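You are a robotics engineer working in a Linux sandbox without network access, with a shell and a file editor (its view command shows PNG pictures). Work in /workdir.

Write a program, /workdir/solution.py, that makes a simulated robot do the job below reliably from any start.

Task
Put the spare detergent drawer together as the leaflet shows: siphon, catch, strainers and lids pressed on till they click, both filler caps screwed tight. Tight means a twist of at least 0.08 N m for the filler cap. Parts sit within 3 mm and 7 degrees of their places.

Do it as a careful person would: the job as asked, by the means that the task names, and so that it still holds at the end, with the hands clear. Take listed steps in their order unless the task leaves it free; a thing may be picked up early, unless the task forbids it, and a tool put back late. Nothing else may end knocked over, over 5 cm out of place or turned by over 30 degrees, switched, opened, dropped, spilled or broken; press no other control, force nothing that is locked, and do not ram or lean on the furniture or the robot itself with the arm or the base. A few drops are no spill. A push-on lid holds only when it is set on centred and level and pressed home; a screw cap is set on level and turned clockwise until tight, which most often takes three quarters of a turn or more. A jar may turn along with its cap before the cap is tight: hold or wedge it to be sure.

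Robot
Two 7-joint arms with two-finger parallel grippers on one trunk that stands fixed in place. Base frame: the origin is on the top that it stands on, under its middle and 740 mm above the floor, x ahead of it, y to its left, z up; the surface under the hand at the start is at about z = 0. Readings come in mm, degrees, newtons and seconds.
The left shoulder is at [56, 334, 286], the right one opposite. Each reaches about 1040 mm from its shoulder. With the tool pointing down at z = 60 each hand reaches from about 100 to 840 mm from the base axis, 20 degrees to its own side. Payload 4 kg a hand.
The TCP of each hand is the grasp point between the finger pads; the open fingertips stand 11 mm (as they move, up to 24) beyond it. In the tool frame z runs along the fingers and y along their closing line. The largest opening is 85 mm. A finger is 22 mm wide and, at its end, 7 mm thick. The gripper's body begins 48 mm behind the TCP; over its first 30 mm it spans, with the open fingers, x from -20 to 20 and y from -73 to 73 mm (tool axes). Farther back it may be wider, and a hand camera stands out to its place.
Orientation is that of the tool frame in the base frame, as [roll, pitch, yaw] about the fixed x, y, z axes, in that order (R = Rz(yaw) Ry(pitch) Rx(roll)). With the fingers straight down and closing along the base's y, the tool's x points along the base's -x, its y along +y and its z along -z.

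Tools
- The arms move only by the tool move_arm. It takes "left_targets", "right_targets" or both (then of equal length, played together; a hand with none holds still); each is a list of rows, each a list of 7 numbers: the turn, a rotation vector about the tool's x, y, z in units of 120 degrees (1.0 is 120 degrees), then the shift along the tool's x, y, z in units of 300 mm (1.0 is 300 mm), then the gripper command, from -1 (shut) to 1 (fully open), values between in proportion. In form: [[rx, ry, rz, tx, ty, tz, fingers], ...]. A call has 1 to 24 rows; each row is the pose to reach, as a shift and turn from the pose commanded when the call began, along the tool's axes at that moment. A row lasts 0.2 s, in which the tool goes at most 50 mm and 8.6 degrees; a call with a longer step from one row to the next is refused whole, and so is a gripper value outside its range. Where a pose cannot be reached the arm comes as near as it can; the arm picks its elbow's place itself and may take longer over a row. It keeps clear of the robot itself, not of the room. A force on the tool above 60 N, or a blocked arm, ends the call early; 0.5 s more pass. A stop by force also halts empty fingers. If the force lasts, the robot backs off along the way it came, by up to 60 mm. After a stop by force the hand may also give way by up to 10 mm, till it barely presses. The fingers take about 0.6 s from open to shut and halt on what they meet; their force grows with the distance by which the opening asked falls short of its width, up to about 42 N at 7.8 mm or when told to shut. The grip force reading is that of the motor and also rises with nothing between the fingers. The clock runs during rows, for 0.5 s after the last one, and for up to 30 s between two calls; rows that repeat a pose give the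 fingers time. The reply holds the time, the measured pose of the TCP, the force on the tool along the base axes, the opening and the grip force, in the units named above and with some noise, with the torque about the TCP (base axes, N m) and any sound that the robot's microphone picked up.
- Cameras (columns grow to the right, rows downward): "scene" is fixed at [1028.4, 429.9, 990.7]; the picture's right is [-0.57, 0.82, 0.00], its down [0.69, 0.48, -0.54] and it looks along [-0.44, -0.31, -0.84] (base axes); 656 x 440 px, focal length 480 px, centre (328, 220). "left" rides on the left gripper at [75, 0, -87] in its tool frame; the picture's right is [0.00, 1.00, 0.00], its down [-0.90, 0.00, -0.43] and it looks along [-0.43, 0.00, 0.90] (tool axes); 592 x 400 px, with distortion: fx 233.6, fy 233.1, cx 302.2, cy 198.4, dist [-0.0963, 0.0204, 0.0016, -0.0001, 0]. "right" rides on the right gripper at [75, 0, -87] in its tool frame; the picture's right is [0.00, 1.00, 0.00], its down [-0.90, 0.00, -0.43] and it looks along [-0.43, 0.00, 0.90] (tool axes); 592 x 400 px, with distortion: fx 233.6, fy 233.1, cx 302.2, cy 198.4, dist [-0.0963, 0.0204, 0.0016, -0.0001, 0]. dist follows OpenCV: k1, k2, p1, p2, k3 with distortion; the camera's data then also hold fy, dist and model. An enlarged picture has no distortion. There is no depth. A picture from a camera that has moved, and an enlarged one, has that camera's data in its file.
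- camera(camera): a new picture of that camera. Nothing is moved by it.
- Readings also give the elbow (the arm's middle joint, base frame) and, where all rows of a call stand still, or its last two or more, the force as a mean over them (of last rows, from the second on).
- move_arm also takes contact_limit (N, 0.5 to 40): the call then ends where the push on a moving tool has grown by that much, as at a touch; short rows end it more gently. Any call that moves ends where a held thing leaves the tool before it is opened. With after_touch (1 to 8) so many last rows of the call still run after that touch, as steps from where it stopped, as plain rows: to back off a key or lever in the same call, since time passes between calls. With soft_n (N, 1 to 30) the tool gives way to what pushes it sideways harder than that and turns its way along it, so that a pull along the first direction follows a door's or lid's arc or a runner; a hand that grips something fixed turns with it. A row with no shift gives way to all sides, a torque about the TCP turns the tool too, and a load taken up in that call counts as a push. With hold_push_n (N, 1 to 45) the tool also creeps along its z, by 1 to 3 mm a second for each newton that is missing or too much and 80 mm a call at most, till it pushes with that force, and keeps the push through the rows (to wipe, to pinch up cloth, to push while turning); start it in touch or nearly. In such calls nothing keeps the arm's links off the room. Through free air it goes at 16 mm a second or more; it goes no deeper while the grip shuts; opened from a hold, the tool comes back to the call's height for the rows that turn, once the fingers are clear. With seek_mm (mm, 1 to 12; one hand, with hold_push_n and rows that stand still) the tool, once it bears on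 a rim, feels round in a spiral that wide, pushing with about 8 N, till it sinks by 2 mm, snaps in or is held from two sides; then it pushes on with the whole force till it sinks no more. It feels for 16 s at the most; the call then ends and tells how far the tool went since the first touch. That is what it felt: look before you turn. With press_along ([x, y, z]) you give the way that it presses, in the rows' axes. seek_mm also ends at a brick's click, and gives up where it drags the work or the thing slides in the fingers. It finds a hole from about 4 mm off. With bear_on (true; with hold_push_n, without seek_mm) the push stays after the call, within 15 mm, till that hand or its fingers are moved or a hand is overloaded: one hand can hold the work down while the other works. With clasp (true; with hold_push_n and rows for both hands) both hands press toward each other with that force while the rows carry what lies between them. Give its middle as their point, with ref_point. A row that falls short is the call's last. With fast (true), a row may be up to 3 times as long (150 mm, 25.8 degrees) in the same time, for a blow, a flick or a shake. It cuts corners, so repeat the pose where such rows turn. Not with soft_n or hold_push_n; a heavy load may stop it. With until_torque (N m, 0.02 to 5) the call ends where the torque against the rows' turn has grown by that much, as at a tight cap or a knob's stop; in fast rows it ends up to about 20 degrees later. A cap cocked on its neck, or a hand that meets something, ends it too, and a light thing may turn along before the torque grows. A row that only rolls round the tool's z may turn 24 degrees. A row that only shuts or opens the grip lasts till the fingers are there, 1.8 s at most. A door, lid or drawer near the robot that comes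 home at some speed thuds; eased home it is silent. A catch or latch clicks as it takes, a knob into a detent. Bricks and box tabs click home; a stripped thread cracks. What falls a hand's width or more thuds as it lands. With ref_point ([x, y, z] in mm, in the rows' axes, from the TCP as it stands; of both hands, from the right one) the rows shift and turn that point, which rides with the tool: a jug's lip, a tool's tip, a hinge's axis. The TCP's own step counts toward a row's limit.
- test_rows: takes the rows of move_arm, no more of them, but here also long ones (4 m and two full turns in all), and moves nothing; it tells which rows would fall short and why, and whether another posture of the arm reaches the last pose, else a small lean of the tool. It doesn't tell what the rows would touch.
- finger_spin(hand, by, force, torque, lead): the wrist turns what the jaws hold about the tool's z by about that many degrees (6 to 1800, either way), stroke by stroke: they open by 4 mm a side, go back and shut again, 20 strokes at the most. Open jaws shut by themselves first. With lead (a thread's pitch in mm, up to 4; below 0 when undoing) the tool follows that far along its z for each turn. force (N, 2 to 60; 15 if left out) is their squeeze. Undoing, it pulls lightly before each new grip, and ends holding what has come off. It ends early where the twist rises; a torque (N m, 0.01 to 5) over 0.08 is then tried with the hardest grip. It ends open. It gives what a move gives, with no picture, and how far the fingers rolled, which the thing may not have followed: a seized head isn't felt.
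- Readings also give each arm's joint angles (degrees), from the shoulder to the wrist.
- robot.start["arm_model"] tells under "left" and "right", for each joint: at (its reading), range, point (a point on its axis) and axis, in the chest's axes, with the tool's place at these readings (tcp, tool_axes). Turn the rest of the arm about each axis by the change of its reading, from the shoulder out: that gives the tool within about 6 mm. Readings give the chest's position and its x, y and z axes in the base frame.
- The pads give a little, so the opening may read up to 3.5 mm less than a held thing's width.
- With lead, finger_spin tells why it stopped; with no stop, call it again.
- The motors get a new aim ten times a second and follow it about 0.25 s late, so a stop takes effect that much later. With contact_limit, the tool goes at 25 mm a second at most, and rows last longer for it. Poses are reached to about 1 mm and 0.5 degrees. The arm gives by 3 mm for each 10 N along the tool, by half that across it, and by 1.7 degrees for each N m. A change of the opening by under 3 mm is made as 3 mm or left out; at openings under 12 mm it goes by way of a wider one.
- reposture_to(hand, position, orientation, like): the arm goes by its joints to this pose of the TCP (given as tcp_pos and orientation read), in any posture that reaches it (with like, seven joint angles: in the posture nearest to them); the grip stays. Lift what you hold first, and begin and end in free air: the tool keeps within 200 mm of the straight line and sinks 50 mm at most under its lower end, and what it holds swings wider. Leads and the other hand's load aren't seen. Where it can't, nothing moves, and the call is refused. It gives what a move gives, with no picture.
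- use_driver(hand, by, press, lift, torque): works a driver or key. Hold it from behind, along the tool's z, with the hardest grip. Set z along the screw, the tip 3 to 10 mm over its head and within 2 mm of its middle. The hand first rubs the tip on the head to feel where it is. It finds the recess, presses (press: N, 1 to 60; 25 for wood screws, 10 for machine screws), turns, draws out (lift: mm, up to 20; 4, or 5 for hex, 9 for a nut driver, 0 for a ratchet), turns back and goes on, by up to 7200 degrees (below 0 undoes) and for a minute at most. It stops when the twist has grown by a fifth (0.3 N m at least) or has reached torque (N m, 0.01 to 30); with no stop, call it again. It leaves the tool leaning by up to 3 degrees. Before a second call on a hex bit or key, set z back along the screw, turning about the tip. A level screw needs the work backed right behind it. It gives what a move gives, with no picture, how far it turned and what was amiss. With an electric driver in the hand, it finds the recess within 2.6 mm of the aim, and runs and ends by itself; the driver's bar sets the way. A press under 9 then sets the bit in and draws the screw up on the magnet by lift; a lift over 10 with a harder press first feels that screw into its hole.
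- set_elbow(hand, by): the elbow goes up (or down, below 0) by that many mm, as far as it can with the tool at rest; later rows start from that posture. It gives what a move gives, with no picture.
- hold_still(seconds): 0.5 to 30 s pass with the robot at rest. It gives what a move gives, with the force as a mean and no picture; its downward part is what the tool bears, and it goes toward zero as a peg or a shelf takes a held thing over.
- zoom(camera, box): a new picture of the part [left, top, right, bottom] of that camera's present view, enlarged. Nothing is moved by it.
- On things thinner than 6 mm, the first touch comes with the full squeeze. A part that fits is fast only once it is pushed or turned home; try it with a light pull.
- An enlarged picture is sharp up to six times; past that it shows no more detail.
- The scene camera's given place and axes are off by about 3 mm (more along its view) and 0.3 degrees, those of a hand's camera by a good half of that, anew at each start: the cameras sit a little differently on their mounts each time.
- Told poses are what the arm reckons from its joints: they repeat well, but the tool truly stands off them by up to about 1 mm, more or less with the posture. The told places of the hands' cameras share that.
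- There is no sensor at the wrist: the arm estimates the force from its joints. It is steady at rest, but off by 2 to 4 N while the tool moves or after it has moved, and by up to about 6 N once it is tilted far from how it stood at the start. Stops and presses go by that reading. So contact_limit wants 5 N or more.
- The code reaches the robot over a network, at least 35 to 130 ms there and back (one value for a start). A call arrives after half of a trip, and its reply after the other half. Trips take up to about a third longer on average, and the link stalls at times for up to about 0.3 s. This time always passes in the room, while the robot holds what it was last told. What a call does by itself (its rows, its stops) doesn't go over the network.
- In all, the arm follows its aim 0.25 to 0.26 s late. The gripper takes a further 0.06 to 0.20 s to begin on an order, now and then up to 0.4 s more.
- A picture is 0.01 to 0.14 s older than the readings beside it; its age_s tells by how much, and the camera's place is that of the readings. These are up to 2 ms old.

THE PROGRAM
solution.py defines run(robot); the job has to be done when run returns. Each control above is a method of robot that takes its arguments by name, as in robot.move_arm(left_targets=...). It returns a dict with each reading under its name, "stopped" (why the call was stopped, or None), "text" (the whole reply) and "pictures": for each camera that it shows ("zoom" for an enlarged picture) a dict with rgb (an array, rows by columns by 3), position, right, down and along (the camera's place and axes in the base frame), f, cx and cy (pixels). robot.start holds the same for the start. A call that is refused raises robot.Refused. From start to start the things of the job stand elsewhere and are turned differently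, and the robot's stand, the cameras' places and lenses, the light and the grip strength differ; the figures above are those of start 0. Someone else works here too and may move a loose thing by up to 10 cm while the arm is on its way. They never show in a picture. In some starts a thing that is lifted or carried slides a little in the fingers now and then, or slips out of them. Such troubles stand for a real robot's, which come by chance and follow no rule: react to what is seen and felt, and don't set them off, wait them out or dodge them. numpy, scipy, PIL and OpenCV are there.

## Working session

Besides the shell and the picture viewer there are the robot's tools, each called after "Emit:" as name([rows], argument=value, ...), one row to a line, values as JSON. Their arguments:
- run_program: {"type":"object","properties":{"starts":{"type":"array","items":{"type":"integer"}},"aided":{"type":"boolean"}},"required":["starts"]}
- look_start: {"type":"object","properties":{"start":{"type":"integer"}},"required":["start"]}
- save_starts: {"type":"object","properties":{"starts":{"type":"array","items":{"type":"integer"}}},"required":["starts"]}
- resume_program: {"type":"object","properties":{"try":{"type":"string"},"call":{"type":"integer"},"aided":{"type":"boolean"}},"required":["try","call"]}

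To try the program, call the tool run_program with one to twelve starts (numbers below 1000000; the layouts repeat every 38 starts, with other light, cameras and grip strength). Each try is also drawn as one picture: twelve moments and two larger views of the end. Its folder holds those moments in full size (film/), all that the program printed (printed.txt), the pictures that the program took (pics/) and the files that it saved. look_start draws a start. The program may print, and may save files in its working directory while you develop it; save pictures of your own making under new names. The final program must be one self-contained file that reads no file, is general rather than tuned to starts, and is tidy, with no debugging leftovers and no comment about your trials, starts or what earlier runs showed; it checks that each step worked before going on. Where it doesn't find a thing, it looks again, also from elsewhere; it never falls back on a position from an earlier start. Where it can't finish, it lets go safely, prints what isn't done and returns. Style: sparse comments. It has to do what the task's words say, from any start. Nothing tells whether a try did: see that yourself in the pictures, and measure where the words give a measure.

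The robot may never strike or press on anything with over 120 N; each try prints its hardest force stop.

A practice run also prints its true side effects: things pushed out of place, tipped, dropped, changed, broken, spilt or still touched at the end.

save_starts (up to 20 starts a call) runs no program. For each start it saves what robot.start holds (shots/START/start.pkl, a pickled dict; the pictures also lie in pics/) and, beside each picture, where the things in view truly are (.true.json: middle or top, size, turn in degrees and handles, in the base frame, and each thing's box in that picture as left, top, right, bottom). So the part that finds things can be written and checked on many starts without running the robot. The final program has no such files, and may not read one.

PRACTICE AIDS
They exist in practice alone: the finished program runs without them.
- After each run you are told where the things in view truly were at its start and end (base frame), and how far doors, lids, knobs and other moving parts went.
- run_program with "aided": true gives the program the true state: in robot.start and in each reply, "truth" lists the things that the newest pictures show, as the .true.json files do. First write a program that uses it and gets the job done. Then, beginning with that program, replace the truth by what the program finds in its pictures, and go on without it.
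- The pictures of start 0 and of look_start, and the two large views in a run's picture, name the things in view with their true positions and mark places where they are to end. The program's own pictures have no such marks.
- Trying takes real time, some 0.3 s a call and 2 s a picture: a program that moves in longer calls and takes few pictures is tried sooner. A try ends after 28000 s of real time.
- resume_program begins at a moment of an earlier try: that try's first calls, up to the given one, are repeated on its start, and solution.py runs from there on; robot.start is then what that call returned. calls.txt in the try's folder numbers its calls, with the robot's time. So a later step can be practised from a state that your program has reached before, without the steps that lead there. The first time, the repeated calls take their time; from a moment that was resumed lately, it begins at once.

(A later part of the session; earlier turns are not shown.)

View /tmp/m.png

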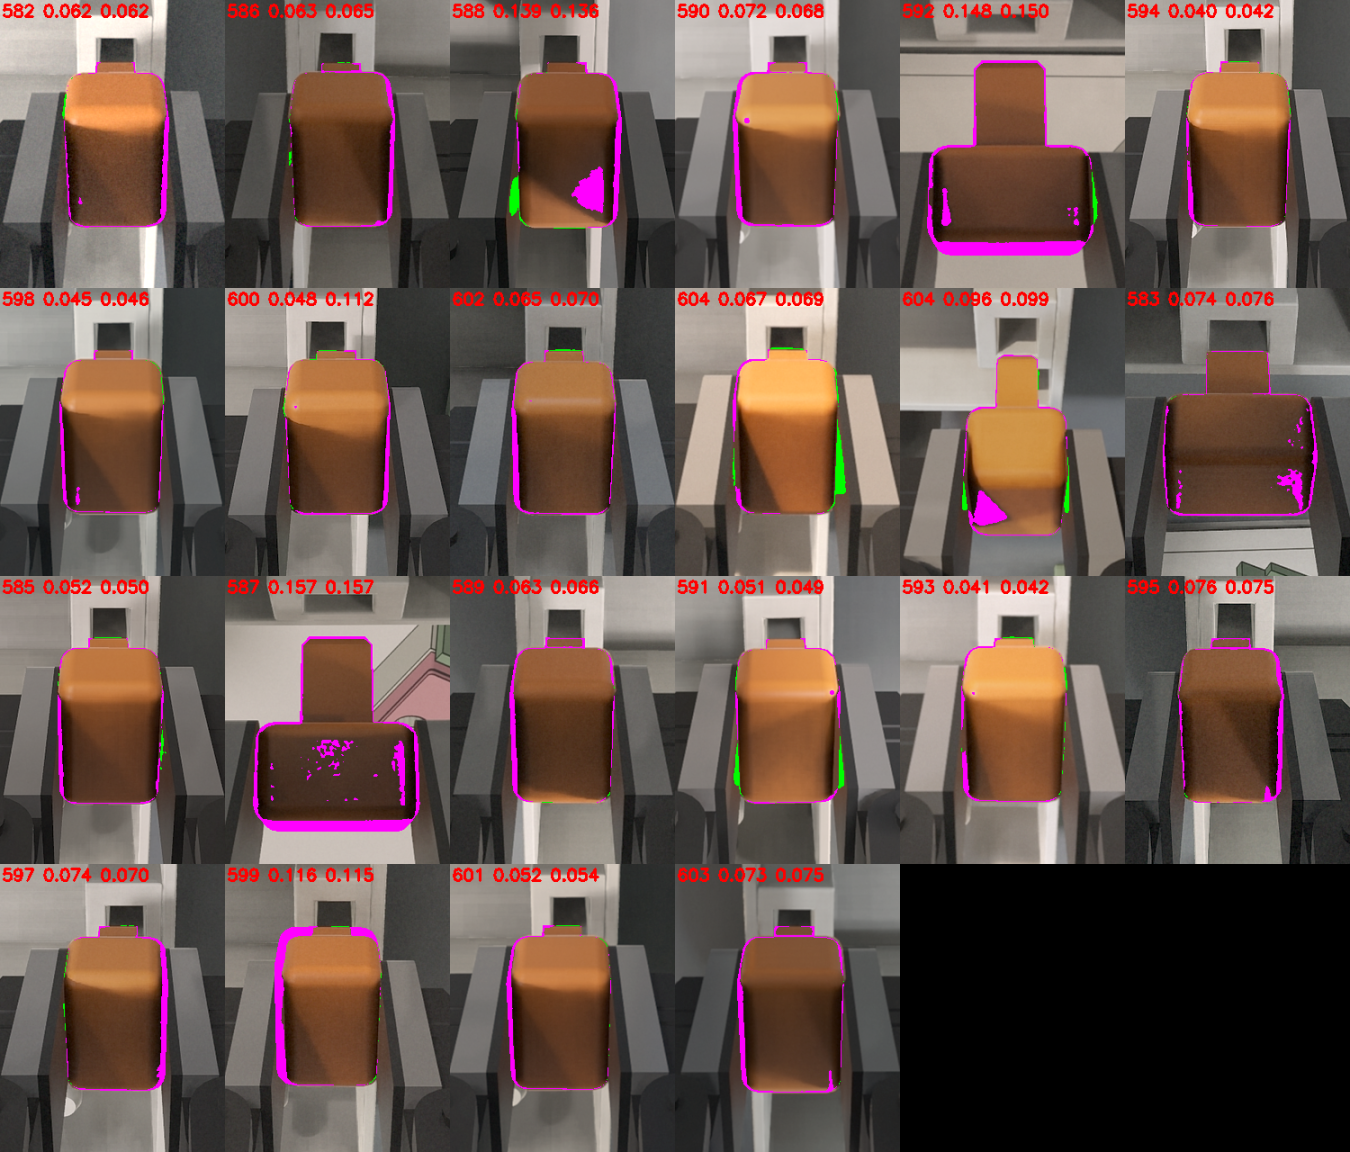

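```bash
cd /workdir && sed -i "s/^    if sys.argv\[2\]=='catch'/    if R.endswith('599') or sys.argv[2]=='catch'/" /tmp/ev.py; export OMP_NUM_THREADS=1 OPENBLAS_NUM_THREADS=1; for K in 3 6; do export K; (timeout 300 python3 /tmp/ev.py 0 catch s0 s0 s1 m0 m1 l0 l1 & timeout 300 python3 /tmp/ev.py 1 catch s0 s0 s1 m0 m1 l0 l1; wait); echo K=$K; python3 /tmp/sum.py; done
```

```text
K=3
(1, 'l0') 42 | ang>4 0.57 xy>1.5 0.52 xy>3 0.45 z>2.5 0.26 med 1.98 t 0.05 | ang>4 0.31 xy>1.5 0.24 xy>3 0.24 z>2.5 0.14 med 0.33 t 0.21
(1, 'l1') 42 | ang>4 0.36 xy>1.5 0.31 xy>3 0.26 z>2.5 0.17 med 0.45 t 0.06 | ang>4 0.24 xy>1.5 0.24 xy>3 0.14 z>2.5 0.07 med 0.32 t 0.22
(1, 'm0') 42 | ang>4 0.29 xy>1.5 0.26 xy>3 0.24 z>2.5 0.00 med 0.39 t 0.04 | ang>4 0.26 xy>1.5 0.26 xy>3 0.21 z>2.5 0.00 med 0.28 t 0.21
(1, 'm1') 42 | ang>4 0.29 xy>1.5 0.29 xy>3 0.26 z>2.5 0.05 med 0.36 t 0.05 | ang>4 0.07 xy>1.5 0.07 xy>3 0.07 z>2.5 0.00 med 0.20 t 0.21
(1, 's0') 84 | ang>4 0.00 xy>1.5 0.00 xy>3 0.00 z>2.5 0.00 med 0.28 t 0.04 | ang>4 0.06 xy>1.5 0.05 xy>3 0.00 z>2.5 0.00 med 0.29 t 0.21
(1, 's1') 42 | ang>4 0.05 xy>1.5 0.02 xy>3 0.00 z>2.5 0.05 med 0.30 t 0.04 | ang>4 0.10 xy>1.5 0.07 xy>3 0.02 z>2.5 0.00 med 0.29 t 0.21
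K=6
(1, 'l0') 42 | ang>4 0.57 xy>1.5 0.52 xy>3 0.45 z>2.5 0.26 med 1.98 t 0.05 | ang>4 0.26 xy>1.5 0.19 xy>3 0.19 z>2.5 0.12 med 0.33 t 0.20
(1, 'l1') 42 | ang>4 0.36 xy>1.5 0.31 xy>3 0.26 z>2.5 0.17 med 0.45 t 0.05 | ang>4 0.21 xy>1.5 0.24 xy>3 0.12 z>2.5 0.10 med 0.33 t 0.21
(1, 'm0') 42 | ang>4 0.29 xy>1.5 0.26 xy>3 0.24 z>2.5 0.00 med 0.39 t 0.04 | ang>4 0.19 xy>1.5 0.19 xy>3 0.17 z>2.5 0.02 med 0.30 t 0.20
(1, 'm1') 42 | ang>4 0.29 xy>1.5 0.29 xy>3 0.26 z>2.5 0.05 med 0.36 t 0.05 | ang>4 0.05 xy>1.5 0.07 xy>3 0.05 z>2.5 0.02 med 0.22 t 0.21
(1, 's0') 84 | ang>4 0.00 xy>1.5 0.00 xy>3 0.00 z>2.5 0.00 med 0.28 t 0.04 | ang>4 0.07 xy>1.5 0.05 xy>3 0.00 z>2.5 0.00 med 0.29 t 0.21
(1, 's1') 42 | ang>4 0.05 xy>1.5 0.02 xy>3 0.00 z>2.5 0.05 med 0.30 t 0.04 | ang>4 0.07 xy>1.5 0.05 xy>3 0.00 z>2.5 0.00 med 0.29 t 0.21
```

```bash
cd /workdir && python3 - <<'E'
s=open('/tmp/new.py').read()
s=s.split('def new')[0]+'''def new(self, hand):
        part, axes = hand.load, hand.T[:3, :3]
        views, start = [hand.look(around(part.shape, part.T, 10))], hand.T @ part.gripped
        firm = spread((1.2, 0.3, 0.15), (0.5, 1.2, 0.5), axes @ np.c_[np.cross(Y, part.sure), Y, part.sure])
        found = self.measure(part, views, firm, start)
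        fall = unit(-Z + axes[:, 1] * axes[2, 1])
        def worth(f): return f.score - K * misfit(part.kind, f.T, views[0])
        margin = 0.03 if part.mishaps else 0.12
        for doubt, good in ((1, 0.85), (3, 0.5)):
            if found.score < good:
                prior = np.c_[spread((doubt, 0.3, doubt), (1, 8 * doubt, 1), axes), np.r_[4 * fall, 0, 0, 0]]
                slid = self.measure(part, views, prior, start)
                if slid.score > found.score + margin:
                    found, part.gripped = slid, inverse(hand.T) @ slid.T
        if part.mishaps or angle_between(found.T, start) > 4 or found.score < float(os.environ['G']):
            prior = spread((2, 0.5, 2), (1, 5, 1), axes)
            fits = [self.measure(part, views, prior, twisted(start, np.r_[0, 0, 0, np.radians(tilt) * axes[:, 1]], apply(start, pivot * Z)))
                    for tilt in range(-27, 28, 9) for pivot in (8,-2)]
            best = max(fits, key=lambda f: worth(f) - float(os.environ['A']) * angle_between(f.T, start))
            if worth(best) > worth(found) + 0.03:
                found, part.gripped = best, inverse(hand.T) @ best.T
        if found.score < 0.3:
            raise Trouble(f'the {part.name} does not sit in the fingers as it should')
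        self.note_hold(part, found, views)
'''
open('/tmp/new.py','w').write(s)
E
export OMP_NUM_THREADS=1 OPENBLAS_NUM_THREADS=1; export K=6; for c in "0.62 0.001" ; do set -- $c; export G=$1 A=$2; (timeout 300 python3 /tmp/ev.py 0 catch s0 s0 s0 s0 s1 m0 m1 l0 l1 & timeout 300 python3 /tmp/ev.py 1 catch s0 s0 s0 s0 s1 m0 m1 l0 l1; wait); echo $c; python3 /tmp/sum.py; done
```

```text
0.62 0.001
(1, 'l0') 42 | ang>4 0.40 xy>1.5 0.38 xy>3 0.33 z>2.5 0.07 med 0.38 t 0.05 | ang>4 0.26 xy>1.5 0.26 xy>3 0.21 z>2.5 0.05 med 0.25 t 0.30
(1, 'l1') 42 | ang>4 0.43 xy>1.5 0.40 xy>3 0.33 z>2.5 0.24 med 0.47 t 0.05 | ang>4 0.12 xy>1.5 0.12 xy>3 0.05 z>2.5 0.00 med 0.18 t 0.34
(1, 'm0') 42 | ang>4 0.36 xy>1.5 0.36 xy>3 0.24 z>2.5 0.05 med 0.50 t 0.05 | ang>4 0.36 xy>1.5 0.33 xy>3 0.19 z>2.5 0.05 med 0.26 t 0.27
(1, 'm1') 42 | ang>4 0.17 xy>1.5 0.14 xy>3 0.12 z>2.5 0.02 med 0.19 t 0.05 | ang>4 0.07 xy>1.5 0.05 xy>3 0.02 z>2.5 0.00 med 0.16 t 0.34
(1, 's0') 168 | ang>4 0.00 xy>1.5 0.00 xy>3 0.00 z>2.5 0.00 med 0.28 t 0.04 | ang>4 0.00 xy>1.5 0.00 xy>3 0.00 z>2.5 0.00 med 0.28 t 0.04
(1, 's1') 42 | ang>4 0.00 xy>1.5 0.02 xy>3 0.00 z>2.5 0.02 med 0.23 t 0.04 | ang>4 0.07 xy>1.5 0.05 xy>3 0.00 z>2.5 0.00 med 0.13 t 0.34
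```

```bash
cd /workdir && python3 - <<'E'
p='src/g_search.py'; s=open(p).read()
s=s.replace('''def hollowness(''','''def orange_misfit(shape, T, view):
    """The share by which a shape's outline at a pose and the orange pixels of a view do not cover each other."""
    red, middle, far = cv2.split(cv2.GaussianBlur(view.rgb, (0, 0), 1.2))
    seen, drawn = (red > 2.2 * far + 3) & (red > 1.3 * middle), np.zeros(red.shape, np.uint8)
    for solid in shape.solids:
        points = apply(T, solid.points)[:, None] + circle(2 * solid.radius, 0) @ view.T[:3, :3].T
        cv2.fillConvexPoly(drawn, cv2.convexHull(np.int32(16 * view.project(points)).reshape(-1, 2)), 1, shift=4)
    return (seen != drawn).sum() / max(seen.sum(), drawn.sum(), 1)


def hollowness(''')
s=s.replace('''    red, middle, far = cv2.split(cv2.GaussianBlur(view.rgb, (0, 0), 1.2))
    seen, drawn = (red > 2.2 * far + 3) & (red > 1.3 * middle), np.zeros(red.shape, np.uint8)
''','''    r, g, b = cv2.split(cv2.GaussianBlur(view.rgb, (0, 0), 1.2))
    seen, drawn = (r > 2.2 * b + 3) & (r > 1.3 * g), np.zeros(r.shape, np.uint8)
''')
open(p,'w').write(s)
p='src/h_sight.py'; s=open(p).read()
s=s.replace('''                    found, part.gripped = slid, inverse(hand.T) @ slid.T
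        if found.score < 0.3:
            raise Trouble(f'the {part.name} does not sit in the fingers as it should')
        self.note_hold(part, found, views)
''','''                    found, part.gripped = slid, inverse(hand.T) @ slid.T
        if part.kind.tint is orange and (part.mishaps or found.score < 0.62 or angle_between(found.T, start) > 4):
            found = self.best_tilt(part, found, start, views)
        if found.score < 0.3:
            raise Trouble(f'the {part.name} does not sit in the fingers as it should')
        self.note_hold(part, found, views)

    def best_tilt(self, catch, found, start, views):
        """The edges of a held catch fit several tilts, as its head hides its stem; its colour tells them apart."""
        def worth(other):
            return other.score - 6 * orange_misfit(catch.shape, other.T, views[0])

        tool = catch.base.T
        starts = [twisted(start, np.r_[0, 0, 0, np.radians(tilt) * tool[:3, 1]], apply(start, pivot * Z))
                  for tilt in range(-27, 28, 9) for pivot in (8, -2)]
        fits = [self.measure(catch, views, spread((2, 0.5, 2), (1, 5, 1), tool[:3, :3]), T) for T in starts]
        best = max(fits, key=lambda other: worth(other) - 0.001 * angle_between(other.T, start))
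        if worth(best) < max(worth(found) + 0.03, -1):
            return found
        catch.gripped = inverse(tool) @ best.T
        return best
''')
open(p,'w').write(s)
E
python3 dev/build.py && cat dev/lib.py | head -8; cat > /tmp/t.py <<'E'
exec(open('/workdir/dev/replay.py').read())
def log(*a): pass
R='runs/079_start604'
job=state(sorted(glob.glob('runs/080_start604/state*.pkl'))[-1]); job.room.screens=lambda *a:[]
p=job.parts[1]; ims=[]
for n,hi,a,z,m in ((163,1,0,19.3,0),(163,1,0,17.8,0),(168,1,-10.5,15,0),(222,1,-10.5,15,1),(295,1,-15,24,0),(295,1,-15,20,0),(298,1,-16,24,0),(369,1,-16,24,1),(459,1,15,22,0),(462,1,15,22,0),(517,1,15,22,1),(613,1,30,27,0)):
    h=job.hands[hi]; v=rig(job,R,[n],h,18); h.load=p
    c=[fit(p.shape,h.T@pose(turn(Y,a)@turn(X,180),(x,0,z))@pose(p=(0,0,-8)),v,spread((3,.3,.1),.1,h.T[:3,:3]),p.kind.tint) for x in (-6,0,6)]
    p.put(max(c,key=lambda f:f.score).T,h); p.gripped=p.local; p.mishaps=m; p.sure=Z
    job.check_load(h)
    print(n,a,m,'->',round(np.degrees(np.arctan2(-p.local[0,2],-p.local[2,2]))),apply(p.local,8*Z))
    ims.append(_draw(v[0],[(p.shape,p.T)]))
sheet(ims,4,.6)
E
python3 /tmp/t.py
```

```text
import glob,json,pickle,sys,time,os
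os.chdir('/workdir'); sys.path.insert(0,'/workdir')
SRC=''.join(open(f).read() for f in sorted(glob.glob(os.environ.get('SRC','src')+'/*.py')))
open('/tmp/all.py','w').write(SRC); exec(compile(SRC,'/tmp/all.py','exec'))
exec(open('dev/truth.py').read())
from ortho import load
from mont import mont
from lay import things as truth_of
163 0 0 -> 0 [-1.  -0.3 19.4]
163 0 0 -> -2 [ 0.5 -0.5 17.9]
168 -10.5 0 -> -11 [ 3.3 -0.8 15.1]
222 -10.5 1 -> -8 [ 3.  -0.7 15.4]
295 -15 0 -> -22 [-2.3 -0.  27.9]
295 -15 0 -> -23 [-1.8  0.  27.2]
298 -16 0 -> -40 [-0.9 -0.2 24.9]
369 -16 1 -> -41 [-1.2 -0.2 25.3]
459 15 0 -> 42 [-4.7 -0.8 24.7]
462 15 0 -> 42 [-4.5 -0.9 24.4]
517 15 1 -> 42 [-4.8 -1.1 24.8]
613 30 0 -> 30 [-0.8 -1.2 27.2]
```

View /tmp/m.png

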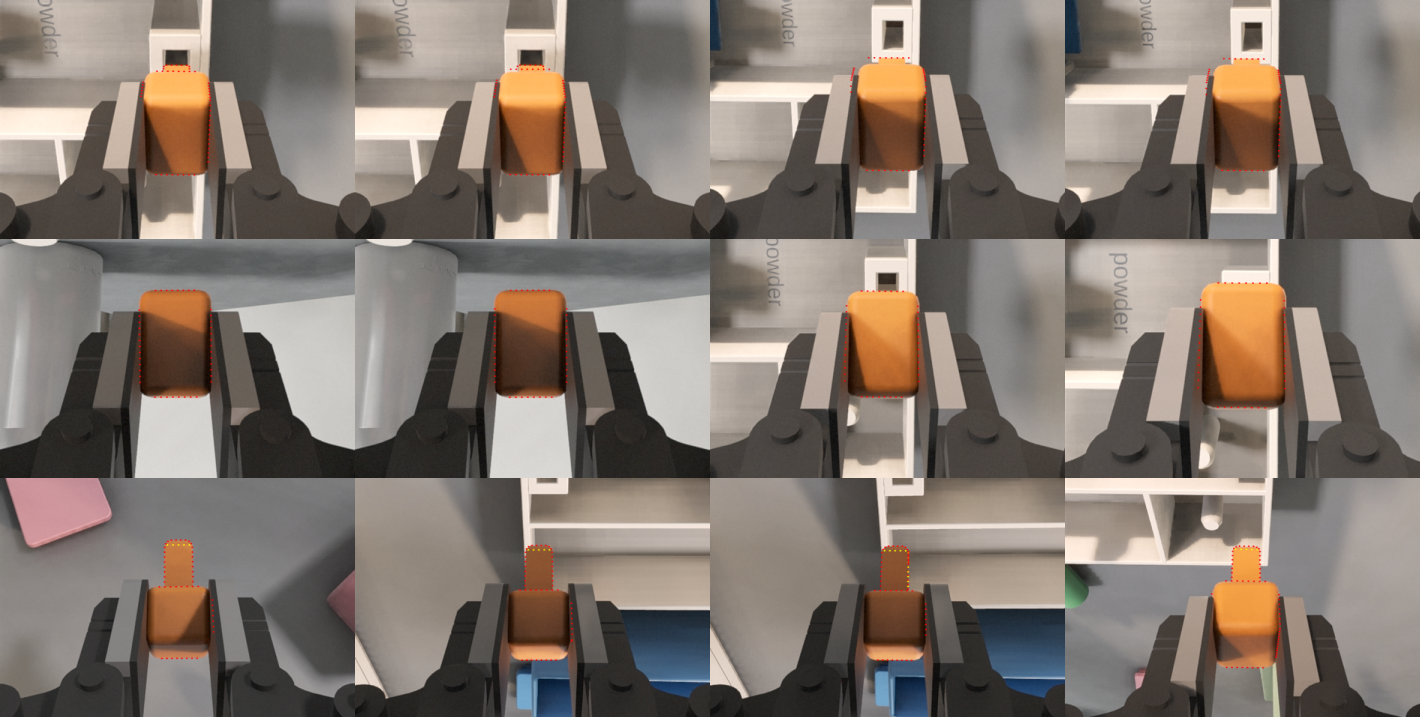

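```bash
cd /workdir && python3 - <<'E'
p='src/h_sight.py'; s=open(p).read()
s=s.replace('''        tool = catch.base.T
        starts = [twisted(start, np.r_[0, 0, 0, np.radians(tilt) * tool[:3, 1]], apply(start, pivot * Z))
                  for tilt in range(-27, 28, 9) for pivot in (8, -2)]
''','''        tool, away = catch.base.T, unit(catch.middle - views[0].eye)
        starts = [twisted(start, np.r_[depth * away, np.radians(tilt) * tool[:3, 1]], apply(start, pivot * Z))
                  for tilt in range(-27, 28, 9) for pivot in (8, -2) for depth in (-5, 0, 5)]
''')
open(p,'w').write(s)
E
python3 dev/build.py; python3 /tmp/t.py
cat > /tmp/new.py <<'E'
new=Sight.check_load
def old(self,hand):
    self.best_tilt=lambda p,f,*a:f
    try: new(self,hand)
    finally: del self.best_tilt
E
export OMP_NUM_THREADS=1 OPENBLAS_NUM_THREADS=1; (timeout 300 python3 /tmp/ev.py 0 catch s0 s0 s0 s0 s1 m0 m1 l0 l1 & timeout 300 python3 /tmp/ev.py 1 catch s0 s0 s0 s0 s1 m0 m1 l0 l1; wait); python3 /tmp/sum.py
```

```text
163 0 0 -> 0 [-1.  -0.3 19.4]
163 0 0 -> -2 [ 0.5 -0.5 17.9]
168 -10.5 0 -> -11 [ 3.3 -0.8 15.1]
222 -10.5 1 -> 0 [-1.2 -0.3 19.6]
295 -15 0 -> -21 [-2.7  0.  28.6]
295 -15 0 -> -22 [-2.2  0.  27.8]
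298 -16 0 -> -32 [-1.  -0.1 25.9]
369 -16 1 -> -41 [-1.2 -0.2 25.3]
459 15 0 -> 42 [-5.  -1.1 25.1]
462 15 0 -> 41 [-4.8 -1.  25. ]
517 15 1 -> 42 [-5.  -1.1 25.1]
613 30 0 -> 30 [-0.8 -1.2 27.2]
(1, 'l0') 42 | ang>4 0.40 xy>1.5 0.38 xy>3 0.33 z>2.5 0.07 med 0.38 t 0.05 | ang>4 0.31 xy>1.5 0.31 xy>3 0.29 z>2.5 0.07 med 0.26 t 0.85
(1, 'l1') 42 | ang>4 0.43 xy>1.5 0.40 xy>3 0.33 z>2.5 0.24 med 0.47 t 0.05 | ang>4 0.12 xy>1.5 0.17 xy>3 0.07 z>2.5 0.02 med 0.16 t 0.98
(1, 'm0') 42 | ang>4 0.36 xy>1.5 0.36 xy>3 0.24 z>2.5 0.05 med 0.50 t 0.05 | ang>4 0.36 xy>1.5 0.38 xy>3 0.26 z>2.5 0.05 med 0.34 t 0.75
(1, 'm1') 42 | ang>4 0.17 xy>1.5 0.14 xy>3 0.12 z>2.5 0.02 med 0.19 t 0.05 | ang>4 0.10 xy>1.5 0.12 xy>3 0.10 z>2.5 0.02 med 0.17 t 0.98
(1, 's0') 168 | ang>4 0.00 xy>1.5 0.00 xy>3 0.00 z>2.5 0.00 med 0.28 t 0.04 | ang>4 0.00 xy>1.5 0.00 xy>3 0.00 z>2.5 0.00 med 0.28 t 0.05
(1, 's1') 42 | ang>4 0.00 xy>1.5 0.02 xy>3 0.00 z>2.5 0.02 med 0.23 t 0.04 | ang>4 0.10 xy>1.5 0.10 xy>3 0.07 z>2.5 0.00 med 0.14 t 0.98
```

```bash
cd /workdir && cat > /tmp/ev2.py <<'E'
exec(open('/workdir/dev/replay.py').read())
def log(*a): pass
job=state(sorted(glob.glob('runs/080_start604/state*.pkl'))[-1])
job.room.screens=lambda *a:[]
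H=pickle.load(open(f'/tmp/holds{sys.argv[1]}.pkl','rb')); rng=np.random.default_rng(int(sys.argv[1])); res=[]
def bt(catch,found,start,views):
    tool, away = catch.base.T, unit(catch.middle - views[0].eye)
    keys=[(t,pv,d) for t in range(-27, 28, 9) for pv in (8, -2) for d in (-5, 0, 5)]
    fits=[found]+[job.measure(catch, views, spread((2, 0.5, 2), (1, 5, 1), tool[:3, :3]), twisted(start, np.r_[d * away, np.radians(t) * tool[:3, 1]], apply(start, pv * Z))) for t,pv,d in keys]
    rows=[]
    for f,k in zip(fits,[(0,0,0)]+keys):
        L=inverse(tool)@f.T; d=apply(inverse(ref)@L,tip)-tip
        rows.append([f.score,orange_misfit(catch.shape,f.T,views[0]),angle_between(f.T,start),np.linalg.norm(apply(f.T,8*Z)-apply(start,8*Z)),f.seen,angle_between(L,ref),np.hypot(*d[:2]),*k])
    res.append((R[-3:],mode,np.array(rows))); return found
job.best_tilt=bt
for R,a,b,s,pi,hn,mount,bal,w,nom,ref in H:
    if R.endswith('599') or pi!=1: continue
    h=job.hands[hn=='right']; h.mount,h.balance=mount,bal; p=job.parts[pi]; h.load=p
    for n in (a,b):
        rig(job,R,[n],h,w); mid=apply(ref,5*Z); tip=np.array([0,0,p.shape.low[2]])
        for mode in ('s1','m1','m1','l1'):
            tw=np.r_[rng.normal(size=3)*.6,np.radians(rng.normal(size=3)*.7)]
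            if mode[0]=='m': tw+=np.r_[rng.normal()*1.5,0,rng.normal()*2,0,np.radians(rng.choice([-1,1])*rng.uniform(5,12)),0]
            if mode[0]=='l': tw+=np.r_[rng.normal()*1.5,0,rng.normal()*2,0,np.radians(rng.choice([-1,1])*rng.uniform(20,28)),0]
            p.gripped=twisted(ref,tw,mid); p.put(h.T@p.gripped,h); p.sure=Z; p.mishaps=1
            try: job.check_load(h)
            except Trouble: pass
pickle.dump(res,open(f'/tmp/res{sys.argv[1]}.pkl','wb'))
E
export OMP_NUM_THREADS=1 OPENBLAS_NUM_THREADS=1; (timeout 300 python3 /tmp/ev2.py 0 & timeout 300 python3 /tmp/ev2.py 1; wait); cat > /tmp/s2.py <<'E'
import pickle,numpy as np,itertools
r=sum((pickle.load(open(f'/tmp/res{i}.pkl','rb')) for i in(0,1)),[]); out=[]
for K,A,D,S,M,dep in itertools.product((3,6,10),(0,.001,.003),(0,.01,.02,.03),(0,1,2),(0,.03,.08),((-5,0,5),(0,5))):
    bad={'s1':[],'m1':[],'l1':[]}; who=[]
    for n,m,T in r:
        T=T[np.isin(T[:,9],dep)]; w=T[:,0]-K*T[:,1]-A*T[:,2]-D*T[:,3]+S*T[:,4]; w[0]+=M; t=T[w.argmax()]; b=t[5]>5 or t[6]>1.8; bad[m].append(b)
        if b: who.append(n+m[0])
    v=[np.mean(x) for x in bad.values()]; out.append((2*v[0]+v[1]+v[2],K,A,D,S,M,dep,np.round(v,2),who))
out.sort(key=lambda o:o[0])
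for o in out[:14]: print(o[1:8],' '.join(o[8]))
print([o[7:] for o in out if o[1:7]==(6,.001,0,0,.03,(-5,0,5))])
E
python3 /tmp/s2.py
```

```text
(3, 0, 0.03, 1, 0.08, (-5, 0, 5), array([0.  , 0.07, 0.02])) 592m 598m 587m 587l 587m 587m 601m
(3, 0, 0.03, 1, 0.08, (0, 5), array([0.  , 0.07, 0.02])) 592m 598m 587m 587l 587m 587m 601m
(3, 0, 0.03, 2, 0.08, (-5, 0, 5), array([0.  , 0.07, 0.02])) 592m 587m 587l 587m 587m 601m 603m
(3, 0, 0.03, 2, 0.08, (0, 5), array([0.  , 0.07, 0.02])) 592m 587m 587l 587m 587m 601m 603m
(3, 0.001, 0.03, 1, 0.08, (-5, 0, 5), array([0.  , 0.07, 0.02])) 592m 598m 587m 587l 587m 587m 601m
(3, 0.001, 0.03, 1, 0.08, (0, 5), array([0.  , 0.07, 0.02])) 592m 598m 587m 587l 587m 587m 601m
(3, 0.001, 0.03, 2, 0.08, (-5, 0, 5), array([0.  , 0.07, 0.02])) 592m 587m 587l 587m 587m 601m 603m
(3, 0.001, 0.03, 2, 0.08, (0, 5), array([0.  , 0.07, 0.02])) 592m 587m 587l 587m 587m 601m 603m
(3, 0.003, 0.03, 2, 0.08, (-5, 0, 5), array([0.  , 0.07, 0.02])) 592m 587m 587l 587m 587m 601m 603m
(3, 0.003, 0.03, 2, 0.08, (0, 5), array([0.  , 0.07, 0.02])) 592m 587m 587l 587m 587m 601m 603m
(3, 0.003, 0.03, 1, 0.08, (-5, 0, 5), array([0.  , 0.07, 0.05])) 592m 592l 598m 587m 587l 587m 587m 601m
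(3, 0.003, 0.03, 1, 0.08, (0, 5), array([0.  , 0.07, 0.05])) 592m 592l 598m 587m 587l 587m 587m 601m
(3, 0.001, 0.02, 1, 0.08, (-5, 0, 5), array([0.  , 0.08, 0.05])) 586l 592m 598m 587m 587m 587l 587m 587m 601m
(3, 0.001, 0.02, 1, 0.08, (0, 5), array([0.  , 0.08, 0.05])) 586l 592m 598m 587m 587m 587l 587m 587m 601m
[(array([0.1 , 0.13, 0.14]), ['590l', '592s', '592m', '592m', '592l', '592s', '592m', '592m', '592l', '598m', '587s', '587m', '587m', '587l', '587s', '587m', '587m', '587l', '597m', '597m', '601l'])]
```

```bash
cd /workdir && python3 - <<'E'
p='src/h_sight.py'; s=open(p).read()
a=s.index("        def worth(other):\n            return other.score - 6"); b=s.index("        catch.gripped = inverse(tool) @ best.T")
s=s[:a]+'''        def worth(other):
            moved = np.linalg.norm(apply(other.T, 8 * Z) - apply(start, 8 * Z))
            return other.score + other.seen - 3 * orange_misfit(catch.shape, other.T, views[0]) - 0.02 * moved

        tool, away = catch.base.T, unit(catch.middle - views[0].eye)
        starts = [twisted(start, np.r_[depth * away, np.radians(tilt) * tool[:3, 1]], apply(start, pivot * Z))
                  for tilt in range(-27, 28, 9) for pivot in (8, -2) for depth in (0, 5)]
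        prior = spread((2, 0.5, 2), (1, 5, 1), tool[:3, :3])
        best = max((self.measure(catch, views, prior, T) for T in starts), key=worth)
        if worth(best) < max(worth(found) + 0.05, 0):
            return found
'''+s[b:]
open(p,'w').write(s)
E
python3 dev/build.py; python3 /tmp/t.py; sed -i 's/(0,.03,.08)/(.05,)/; s/(6,.001,0,0,.03,(-5,0,5))/(3,0,.02,1,.05,(0,5))/; s/out\[:14\]/out[:3]/' /tmp/s2.py; python3 /tmp/s2.py
```

```text
163 0 0 -> 0 [-1.  -0.3 19.4]
163 0 0 -> -2 [ 0.5 -0.5 17.9]
168 -10.5 0 -> -11 [ 3.3 -0.8 15.1]
222 -10.5 1 -> 0 [-1.2 -0.3 19.6]
295 -15 0 -> -28 [-0.2  0.3 25. ]
295 -15 0 -> -22 [-2.2  0.  27.8]
298 -16 0 -> -40 [-0.9 -0.2 24.9]
369 -16 1 -> -41 [-1.2 -0.2 25.3]
459 15 0 -> 42 [-5.  -1.1 25.1]
462 15 0 -> 41 [-4.8 -1.1 24.9]
517 15 1 -> 42 [-4.8 -1.1 24.8]
613 30 0 -> 30 [-0.8 -1.2 27.2]
(3, 0, 0.03, 1, 0.05, (-5, 0, 5), array([0.  , 0.07, 0.02])) 592m 598m 587m 587l 587m 587m 601m
(3, 0, 0.03, 1, 0.05, (0, 5), array([0.  , 0.07, 0.02])) 592m 598m 587m 587l 587m 587m 601m
(3, 0.001, 0.03, 1, 0.05, (-5, 0, 5), array([0.  , 0.07, 0.02])) 592m 598m 587m 587l 587m 587m 601m
[(array([0.1 , 0.11, 0.07]), ['586l', '592s', '592m', '592s', '592m', '592m', '598m', '587s', '587m', '587m', '587l', '587s', '587m', '587m', '587l', '601m'])]
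```

```bash
cd /workdir && sed -i 's/- 0.02 \* moved/- 0.03 * moved/' src/h_sight.py && python3 dev/build.py; python3 /tmp/t.py; grep -n "def check_load" -A40 src/h_sight.py
```

```text
163 0 0 -> 0 [-1.  -0.3 19.4]
163 0 0 -> -2 [ 0.5 -0.5 17.9]
168 -10.5 0 -> -11 [ 3.3 -0.8 15.1]
222 -10.5 1 -> 0 [-1.2 -0.3 19.6]
295 -15 0 -> -28 [-0.2  0.3 25. ]
295 -15 0 -> -40 [-1.  -0.3 24.9]
298 -16 0 -> -39 [-0.6 -0.2 24.5]
369 -16 1 -> -41 [-1.2 -0.2 25.3]
459 15 0 -> 42 [-5.  -1.1 25.1]
462 15 0 -> 41 [-4.8 -1.1 24.9]
517 15 1 -> 42 [-4.7 -1.1 24.6]
613 30 0 -> 30 [-0.8 -1.2 27.2]
354:    def check_load(self, hand):
355-        """See how the held part sits in the fingers: as it was taken, unless it has clearly slid."""
356-        part, axes = hand.load, hand.T[:3, :3]
357-        views, start = [hand.look(around(part.shape, part.T, 10))], hand.T @ part.gripped
358-        firm = spread((1.2, 0.3, 0.15), (0.5, 1.2, 0.5), axes @ np.c_[np.cross(Y, part.sure), Y, part.sure])
359-        found = self.measure(part, views, firm, start)
360-        fall = unit(-Z + axes[:, 1] * axes[2, 1])
361-        for doubt, good in ((1, 0.85), (3, 0.5)):
362-            if found.score < good:
363-                prior = np.c_[spread((doubt, 0.3, doubt), (1, 8 * doubt, 1), axes), np.r_[4 * fall, 0, 0, 0]]
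364-                slid = self.measure(part, views, prior, start)
365-                if slid.score > found.score + (0.03 if part.mishaps else 0.12):
366-                    found, part.gripped = slid, inverse(hand.T) @ slid.T
367-        if part.kind.tint is orange and (part.mishaps or found.score < 0.62 or angle_between(found.T, start) > 4):
368-            found = self.best_tilt(part, found, start, views)
369-        if found.score < 0.3:
370-            raise Trouble(f'the {part.name} does not sit in the fingers as it should')
371-        self.note_hold(part, found, views)
372-
373-    def best_tilt(self, catch, found, start, views):
374-        """The edges of a held catch fit several tilts, as its head hides its stem; its colour tells them apart."""
375-        def worth(other):
376-            moved = np.linalg.norm(apply(other.T, 8 * Z) - apply(start, 8 * Z))
377-            return other.score + other.seen - 3 * orange_misfit(catch.shape, other.T, views[0]) - 0.03 * moved
378-
379-        tool, away = catch.base.T, unit(catch.middle - views[0].eye)
380-        starts = [twisted(start, np.r_[depth * away, np.radians(tilt) * tool[:3, 1]], apply(start, pivot * Z))
381-                  for tilt in range(-27, 28, 9) for pivot in (8, -2) for depth in (0, 5)]
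382-        prior = spread((2, 0.5, 2), (1, 5, 1), tool[:3, :3])
383-        best = max((self.measure(catch, views, prior, T) for T in starts), key=worth)
384-        if worth(best) < max(worth(found) + 0.05, 0):
385-            return found
386-        catch.gripped = inverse(tool) @ best.T
387-        return best
388-
389-    def has_stayed(self, thing, hand):
390-        found = self.measure(thing, [hand.look()], spread((7, 7, 1), (0.3, 0.3, 4)))
391-        return found.score > 0.35 or found.seen < 0.3
392-
393-    def note_hold(self, part, found, views):
394-        part.put(found.T, part.base)
```

```bash
cd /workdir && grep -n "def look" -A26 src/e_hand.py; cat > /tmp/mk2.py <<'E'
exec(open('/workdir/dev/replay.py').read())
def log(*a): pass
job=state(sorted(glob.glob('runs/080_start604/state*.pkl'))[-1]); p=job.parts[1]; g=p.kind.grasps
out=[]; ims=[]
for R in sorted(glob.glob('runs/07[49]_*'))[int(sys.argv[1])::2]:
    for h,z in zip(job.hands,(2,6)):
        h.mount=np.eye(4); h.balance=(1,1,1)
        v=rig(job,R,[z],h,85); h.balance=table_balance(v[0])
        v=rig(job,R,[z+1,z+2],h,85); it=iter(v); h.look=lambda p=None:next(it); job.calibrate(h)
    L=[l.split()[3] for l in open(R+'/calls.txt')]
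    for a in groups(R,60,330):
        n=a[0]
        if len(a)>1 or L[n-5:n-1]!=['move_arm']*4: continue
        v=rig(job,R,[n],job.hands[0],8); r_,g_,b_=cv2.split(v[0].rgb)
        if ((r_>2.2*b_+3)&(r_>1.3*g_))[100:300,200:400].mean()<.25: continue
        c=[]
        for h in job.hands:
            v=rig(job,R,[n],h,8)
            m=[orange_misfit(p.shape,h.T@inverse(P),v[0]) if k<AWKWARD else 9 for P,k in zip(g.poses,g.costs)]
            for i in np.argsort(m)[:5]:
                v[0].blockers=[(finger_shape(int(g.widths[i])),h.T)]; st=h.T@inverse(g.poses[i])
                f=fit(p.shape,st,v,spread((1.2,.6,.8),(.7,1.5,.7),h.T[:3,:3]),p.kind.tint)
                c.append((f.score-2*orange_misfit(p.shape,f.T,v[0])-.02*np.linalg.norm((f.T-st)[:3,3]),(R,n,n,f.score,1,h.name,h.mount,h.balance,int(g.widths[i]),inverse(g.poses[i]),inverse(h.T)@f.T),_draw(v[0],[(p.shape,f.T)])))
        _,o,im=max(c,key=lambda x:x[0]); out.append(o); cv2.putText(im,f'{R[-3:]} {o[3]:.2f} w{o[8]}',(120,40),0,1,(0,0,255),2); ims.append(im[:399,110:480]); break
pickle.dump(out,open(f'/tmp/holds{int(sys.argv[1])+2}.pkl','wb')); pickle.dump(ims,open(f'/tmp/ims{sys.argv[1]}.pkl','wb'))
E
export OMP_NUM_THREADS=1 OPENBLAS_NUM_THREADS=1; time (timeout 200 python3 /tmp/mk2.py 0 & timeout 200 python3 /tmp/mk2.py 1; wait); python3 - <<'E'
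import pickle,cv2,numpy as np
ims=[cv2.resize(i,(222,240)) for k in(0,1) for i in pickle.load(open(f'/tmp/ims{k}.pkl','rb'))]
while len(ims)%6: ims.append(ims[0]*0)
cv2.imwrite('/tmp/m.png',np.vstack([np.hstack(ims[i:i+6]) for i in range(0,len(ims),6)]))
E
```

```text
139:    def look(self, points=None):
140-        """A picture from the hand's camera, enlarged round some points or whole."""
141-        size = np.array(self.lens['rgb'].shape[1::-1], float)
142-        low, high = np.zeros(2), size
143-        if points is not None:
144-            local = apply(inverse(self.T @ CAMERA @ self.mount), points)
145-            flat = np.clip(local[:, :2] / np.maximum(local[:, 2:], 1), -1.4, 1.4)
146-            r2 = (flat ** 2).sum(1, keepdims=True)
147-            bent = flat * (1 + self.lens['dist'][0] * r2 + self.lens['dist'][1] * r2 ** 2)
148-            pixels = np.clip(bent * self.lens['f'] + (self.lens['cx'], self.lens['cy']), 0, size)
149-            half = size / 2 * max((np.ptp(pixels, axis=0) / size).max(), 1 / 6)
150-            middle = np.clip((pixels.min(0) + pixels.max(0)) / 2, half, size - half)
151-            low, high = middle - half, middle + half
152-        picture = self.robot.zoom(camera=self.name, box=np.r_[low, high].round(1).tolist())['pictures']['zoom']
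153-        view = View(picture, self.mount, balance=self.balance)
154-        self.T = view.told @ inverse(CAMERA)
155-        view.blockers = self.blockers() + self.other.blockers()
156-        return view
real	0m40.771s
user	1m16.848s
sys	0m2.478s
```

View /tmp/m.png

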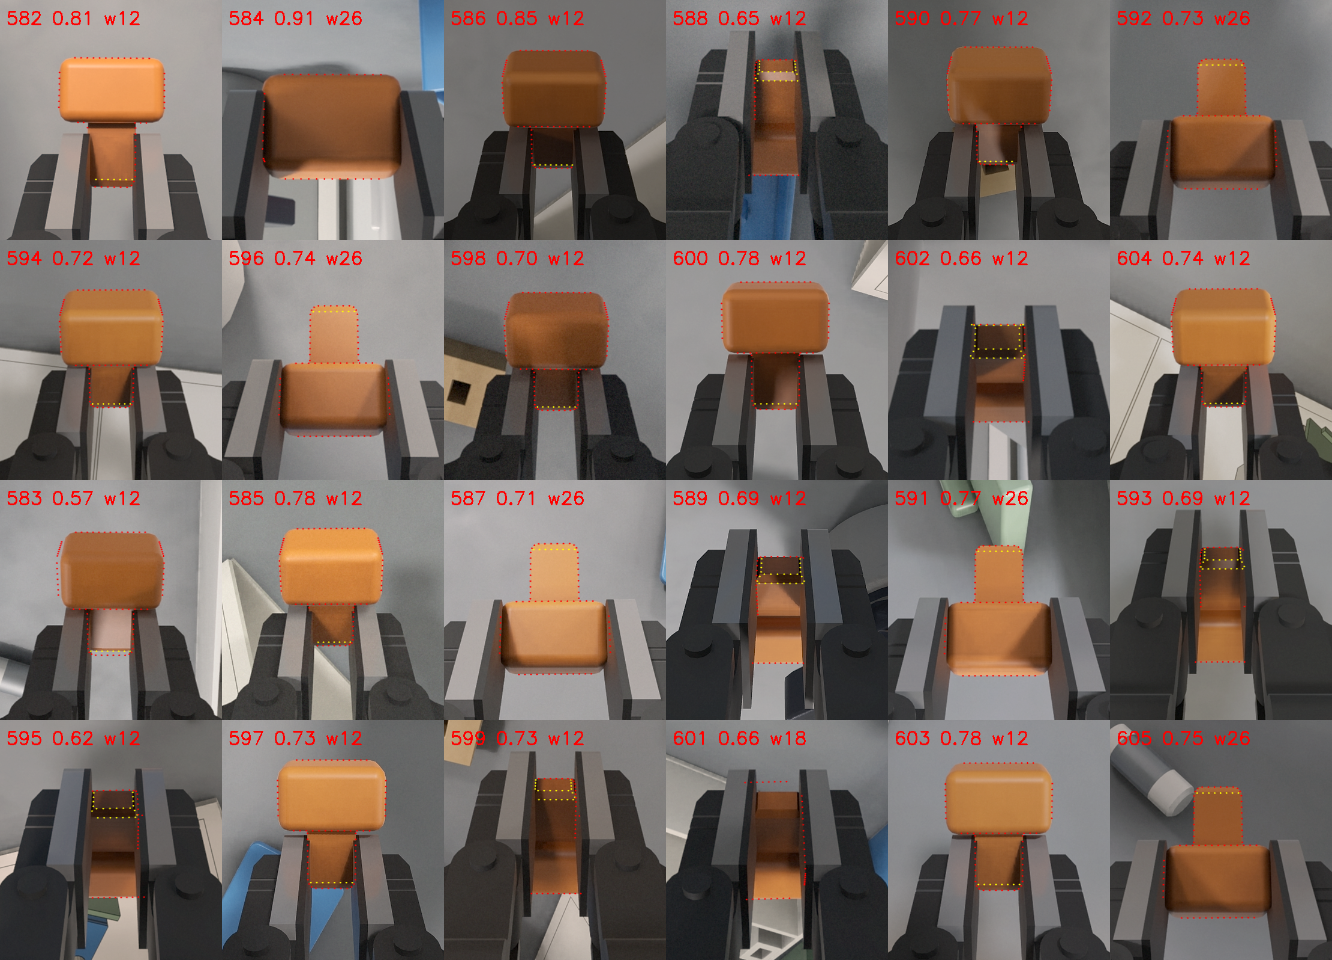

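```bash
cd /workdir && python3 - <<'E'
p='src/h_sight.py'; s=open(p).read()
s=s.replace('''        if part.kind.tint is orange and (part.mishaps or found.score < 0.62 or angle_between(found.T, start) > 4):
''','''        doubtful = part.mishaps or found.score < 0.62 or angle_between(found.T, start) > 4
        if doubtful and part.kind.tint is orange and hand.held_width > 15:
''')
s=s.replace('The edges of a held catch fit several tilts, as its head hides its stem; its colour tells them apart.','The edges of a catch that is held by its head fit several tilts; its colour tells them apart.')
open(p,'w').write(s)
E
python3 dev/build.py; sed -i "s/p=job.parts\[pi\]; h.load=p/p=job.parts[pi]; h.load=p; h.held_width=w/; s/R.endswith('599') or/R.endswith('599') or a==b and R.endswith('601') or/; s/res{sys.argv\[1\]}/res{int(sys.argv[1])%2}/" /tmp/ev.py; export OMP_NUM_THREADS=1 OPENBLAS_NUM_THREADS=1; for k in 0 2; do (timeout 300 python3 /tmp/ev.py $k catch s0 s0 s0 s0 s1 m0 m1 l0 l1 & timeout 300 python3 /tmp/ev.py $((k+1)) catch s0 s0 s0 s0 s1 m0 m1 l0 l1; wait); python3 /tmp/sum.py; done
```

```text
(1, 'l0') 42 | ang>4 0.40 xy>1.5 0.38 xy>3 0.33 z>2.5 0.07 med 0.38 t 0.05 | ang>4 0.24 xy>1.5 0.21 xy>3 0.17 z>2.5 0.05 med 0.26 t 0.61
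(1, 'l1') 42 | ang>4 0.43 xy>1.5 0.40 xy>3 0.33 z>2.5 0.24 med 0.47 t 0.05 | ang>4 0.12 xy>1.5 0.14 xy>3 0.05 z>2.5 0.05 med 0.17 t 0.69
(1, 'm0') 42 | ang>4 0.36 xy>1.5 0.36 xy>3 0.24 z>2.5 0.05 med 0.50 t 0.05 | ang>4 0.31 xy>1.5 0.33 xy>3 0.21 z>2.5 0.07 med 0.36 t 0.53
(1, 'm1') 42 | ang>4 0.17 xy>1.5 0.14 xy>3 0.12 z>2.5 0.02 med 0.19 t 0.04 | ang>4 0.07 xy>1.5 0.05 xy>3 0.02 z>2.5 0.02 med 0.17 t 0.69
(1, 's0') 168 | ang>4 0.00 xy>1.5 0.00 xy>3 0.00 z>2.5 0.00 med 0.28 t 0.04 | ang>4 0.00 xy>1.5 0.00 xy>3 0.00 z>2.5 0.00 med 0.28 t 0.05
(1, 's1') 42 | ang>4 0.00 xy>1.5 0.02 xy>3 0.00 z>2.5 0.02 med 0.23 t 0.04 | ang>4 0.05 xy>1.5 0.05 xy>3 0.00 z>2.5 0.00 med 0.16 t 0.69
(1, 'l0') 44 | ang>4 0.41 xy>1.5 0.45 xy>3 0.30 z>2.5 0.07 med 1.04 t 0.05 | ang>4 0.43 xy>1.5 0.48 xy>3 0.30 z>2.5 0.07 med 1.35 t 0.19
(1, 'l1') 44 | ang>4 0.41 xy>1.5 0.43 xy>3 0.27 z>2.5 0.11 med 0.59 t 0.05 | ang>4 0.41 xy>1.5 0.43 xy>3 0.23 z>2.5 0.11 med 0.63 t 0.28
(1, 'm0') 44 | ang>4 0.23 xy>1.5 0.32 xy>3 0.09 z>2.5 0.00 med 0.44 t 0.05 | ang>4 0.25 xy>1.5 0.34 xy>3 0.09 z>2.5 0.00 med 0.49 t 0.17
(1, 'm1') 44 | ang>4 0.16 xy>1.5 0.20 xy>3 0.09 z>2.5 0.00 med 0.30 t 0.06 | ang>4 0.23 xy>1.5 0.27 xy>3 0.09 z>2.5 0.00 med 0.36 t 0.27
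(1, 's0') 176 | ang>4 0.00 xy>1.5 0.07 xy>3 0.05 z>2.5 0.00 med 0.48 t 0.05 | ang>4 0.00 xy>1.5 0.07 xy>3 0.05 z>2.5 0.00 med 0.48 t 0.05
(1, 's1') 44 | ang>4 0.00 xy>1.5 0.05 xy>3 0.05 z>2.5 0.00 med 0.32 t 0.05 | ang>4 0.09 xy>1.5 0.09 xy>3 0.05 z>2.5 0.00 med 0.34 t 0.26
```

```bash
cd /workdir && sed -i 's/and hand.held_width > 15:/and 15 < hand.held_width < 22:/; s/The edges of a catch that is held by its head fit several tilts/The edges of a catch that is held across its head fit several tilts/' src/h_sight.py && python3 dev/build.py; export OMP_NUM_THREADS=1 OPENBLAS_NUM_THREADS=1; for k in 0; do (timeout 300 python3 /tmp/ev.py $k catch s0 s0 s0 s1 s1 m0 m1 l0 l1 & timeout 300 python3 /tmp/ev.py $((k+1)) catch s0 s0 s0 s1 s1 m0 m1 l0 l1; wait); python3 /tmp/sum.py; done; python3 /tmp/v.py 079_start594 126 130 132 137 560 565 611 616 141
```

```text
(1, 'l0') 42 | ang>4 0.40 xy>1.5 0.38 xy>3 0.33 z>2.5 0.07 med 0.38 t 0.05 | ang>4 0.26 xy>1.5 0.24 xy>3 0.21 z>2.5 0.07 med 0.26 t 0.51
(1, 'l1') 42 | ang>4 0.43 xy>1.5 0.40 xy>3 0.33 z>2.5 0.24 med 0.47 t 0.05 | ang>4 0.10 xy>1.5 0.12 xy>3 0.07 z>2.5 0.07 med 0.18 t 0.63
(1, 'm0') 42 | ang>4 0.36 xy>1.5 0.36 xy>3 0.24 z>2.5 0.05 med 0.50 t 0.05 | ang>4 0.26 xy>1.5 0.29 xy>3 0.19 z>2.5 0.07 med 0.37 t 0.47
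(1, 'm1') 42 | ang>4 0.17 xy>1.5 0.14 xy>3 0.12 z>2.5 0.02 med 0.19 t 0.05 | ang>4 0.05 xy>1.5 0.00 xy>3 0.00 z>2.5 0.02 med 0.17 t 0.62
(1, 's0') 126 | ang>4 0.00 xy>1.5 0.00 xy>3 0.00 z>2.5 0.00 med 0.27 t 0.04 | ang>4 0.00 xy>1.5 0.00 xy>3 0.00 z>2.5 0.00 med 0.27 t 0.05
(1, 's1') 84 | ang>4 0.00 xy>1.5 0.01 xy>3 0.00 z>2.5 0.01 med 0.23 t 0.04 | ang>4 0.00 xy>1.5 0.00 xy>3 0.00 z>2.5 0.00 med 0.18 t 0.61
```

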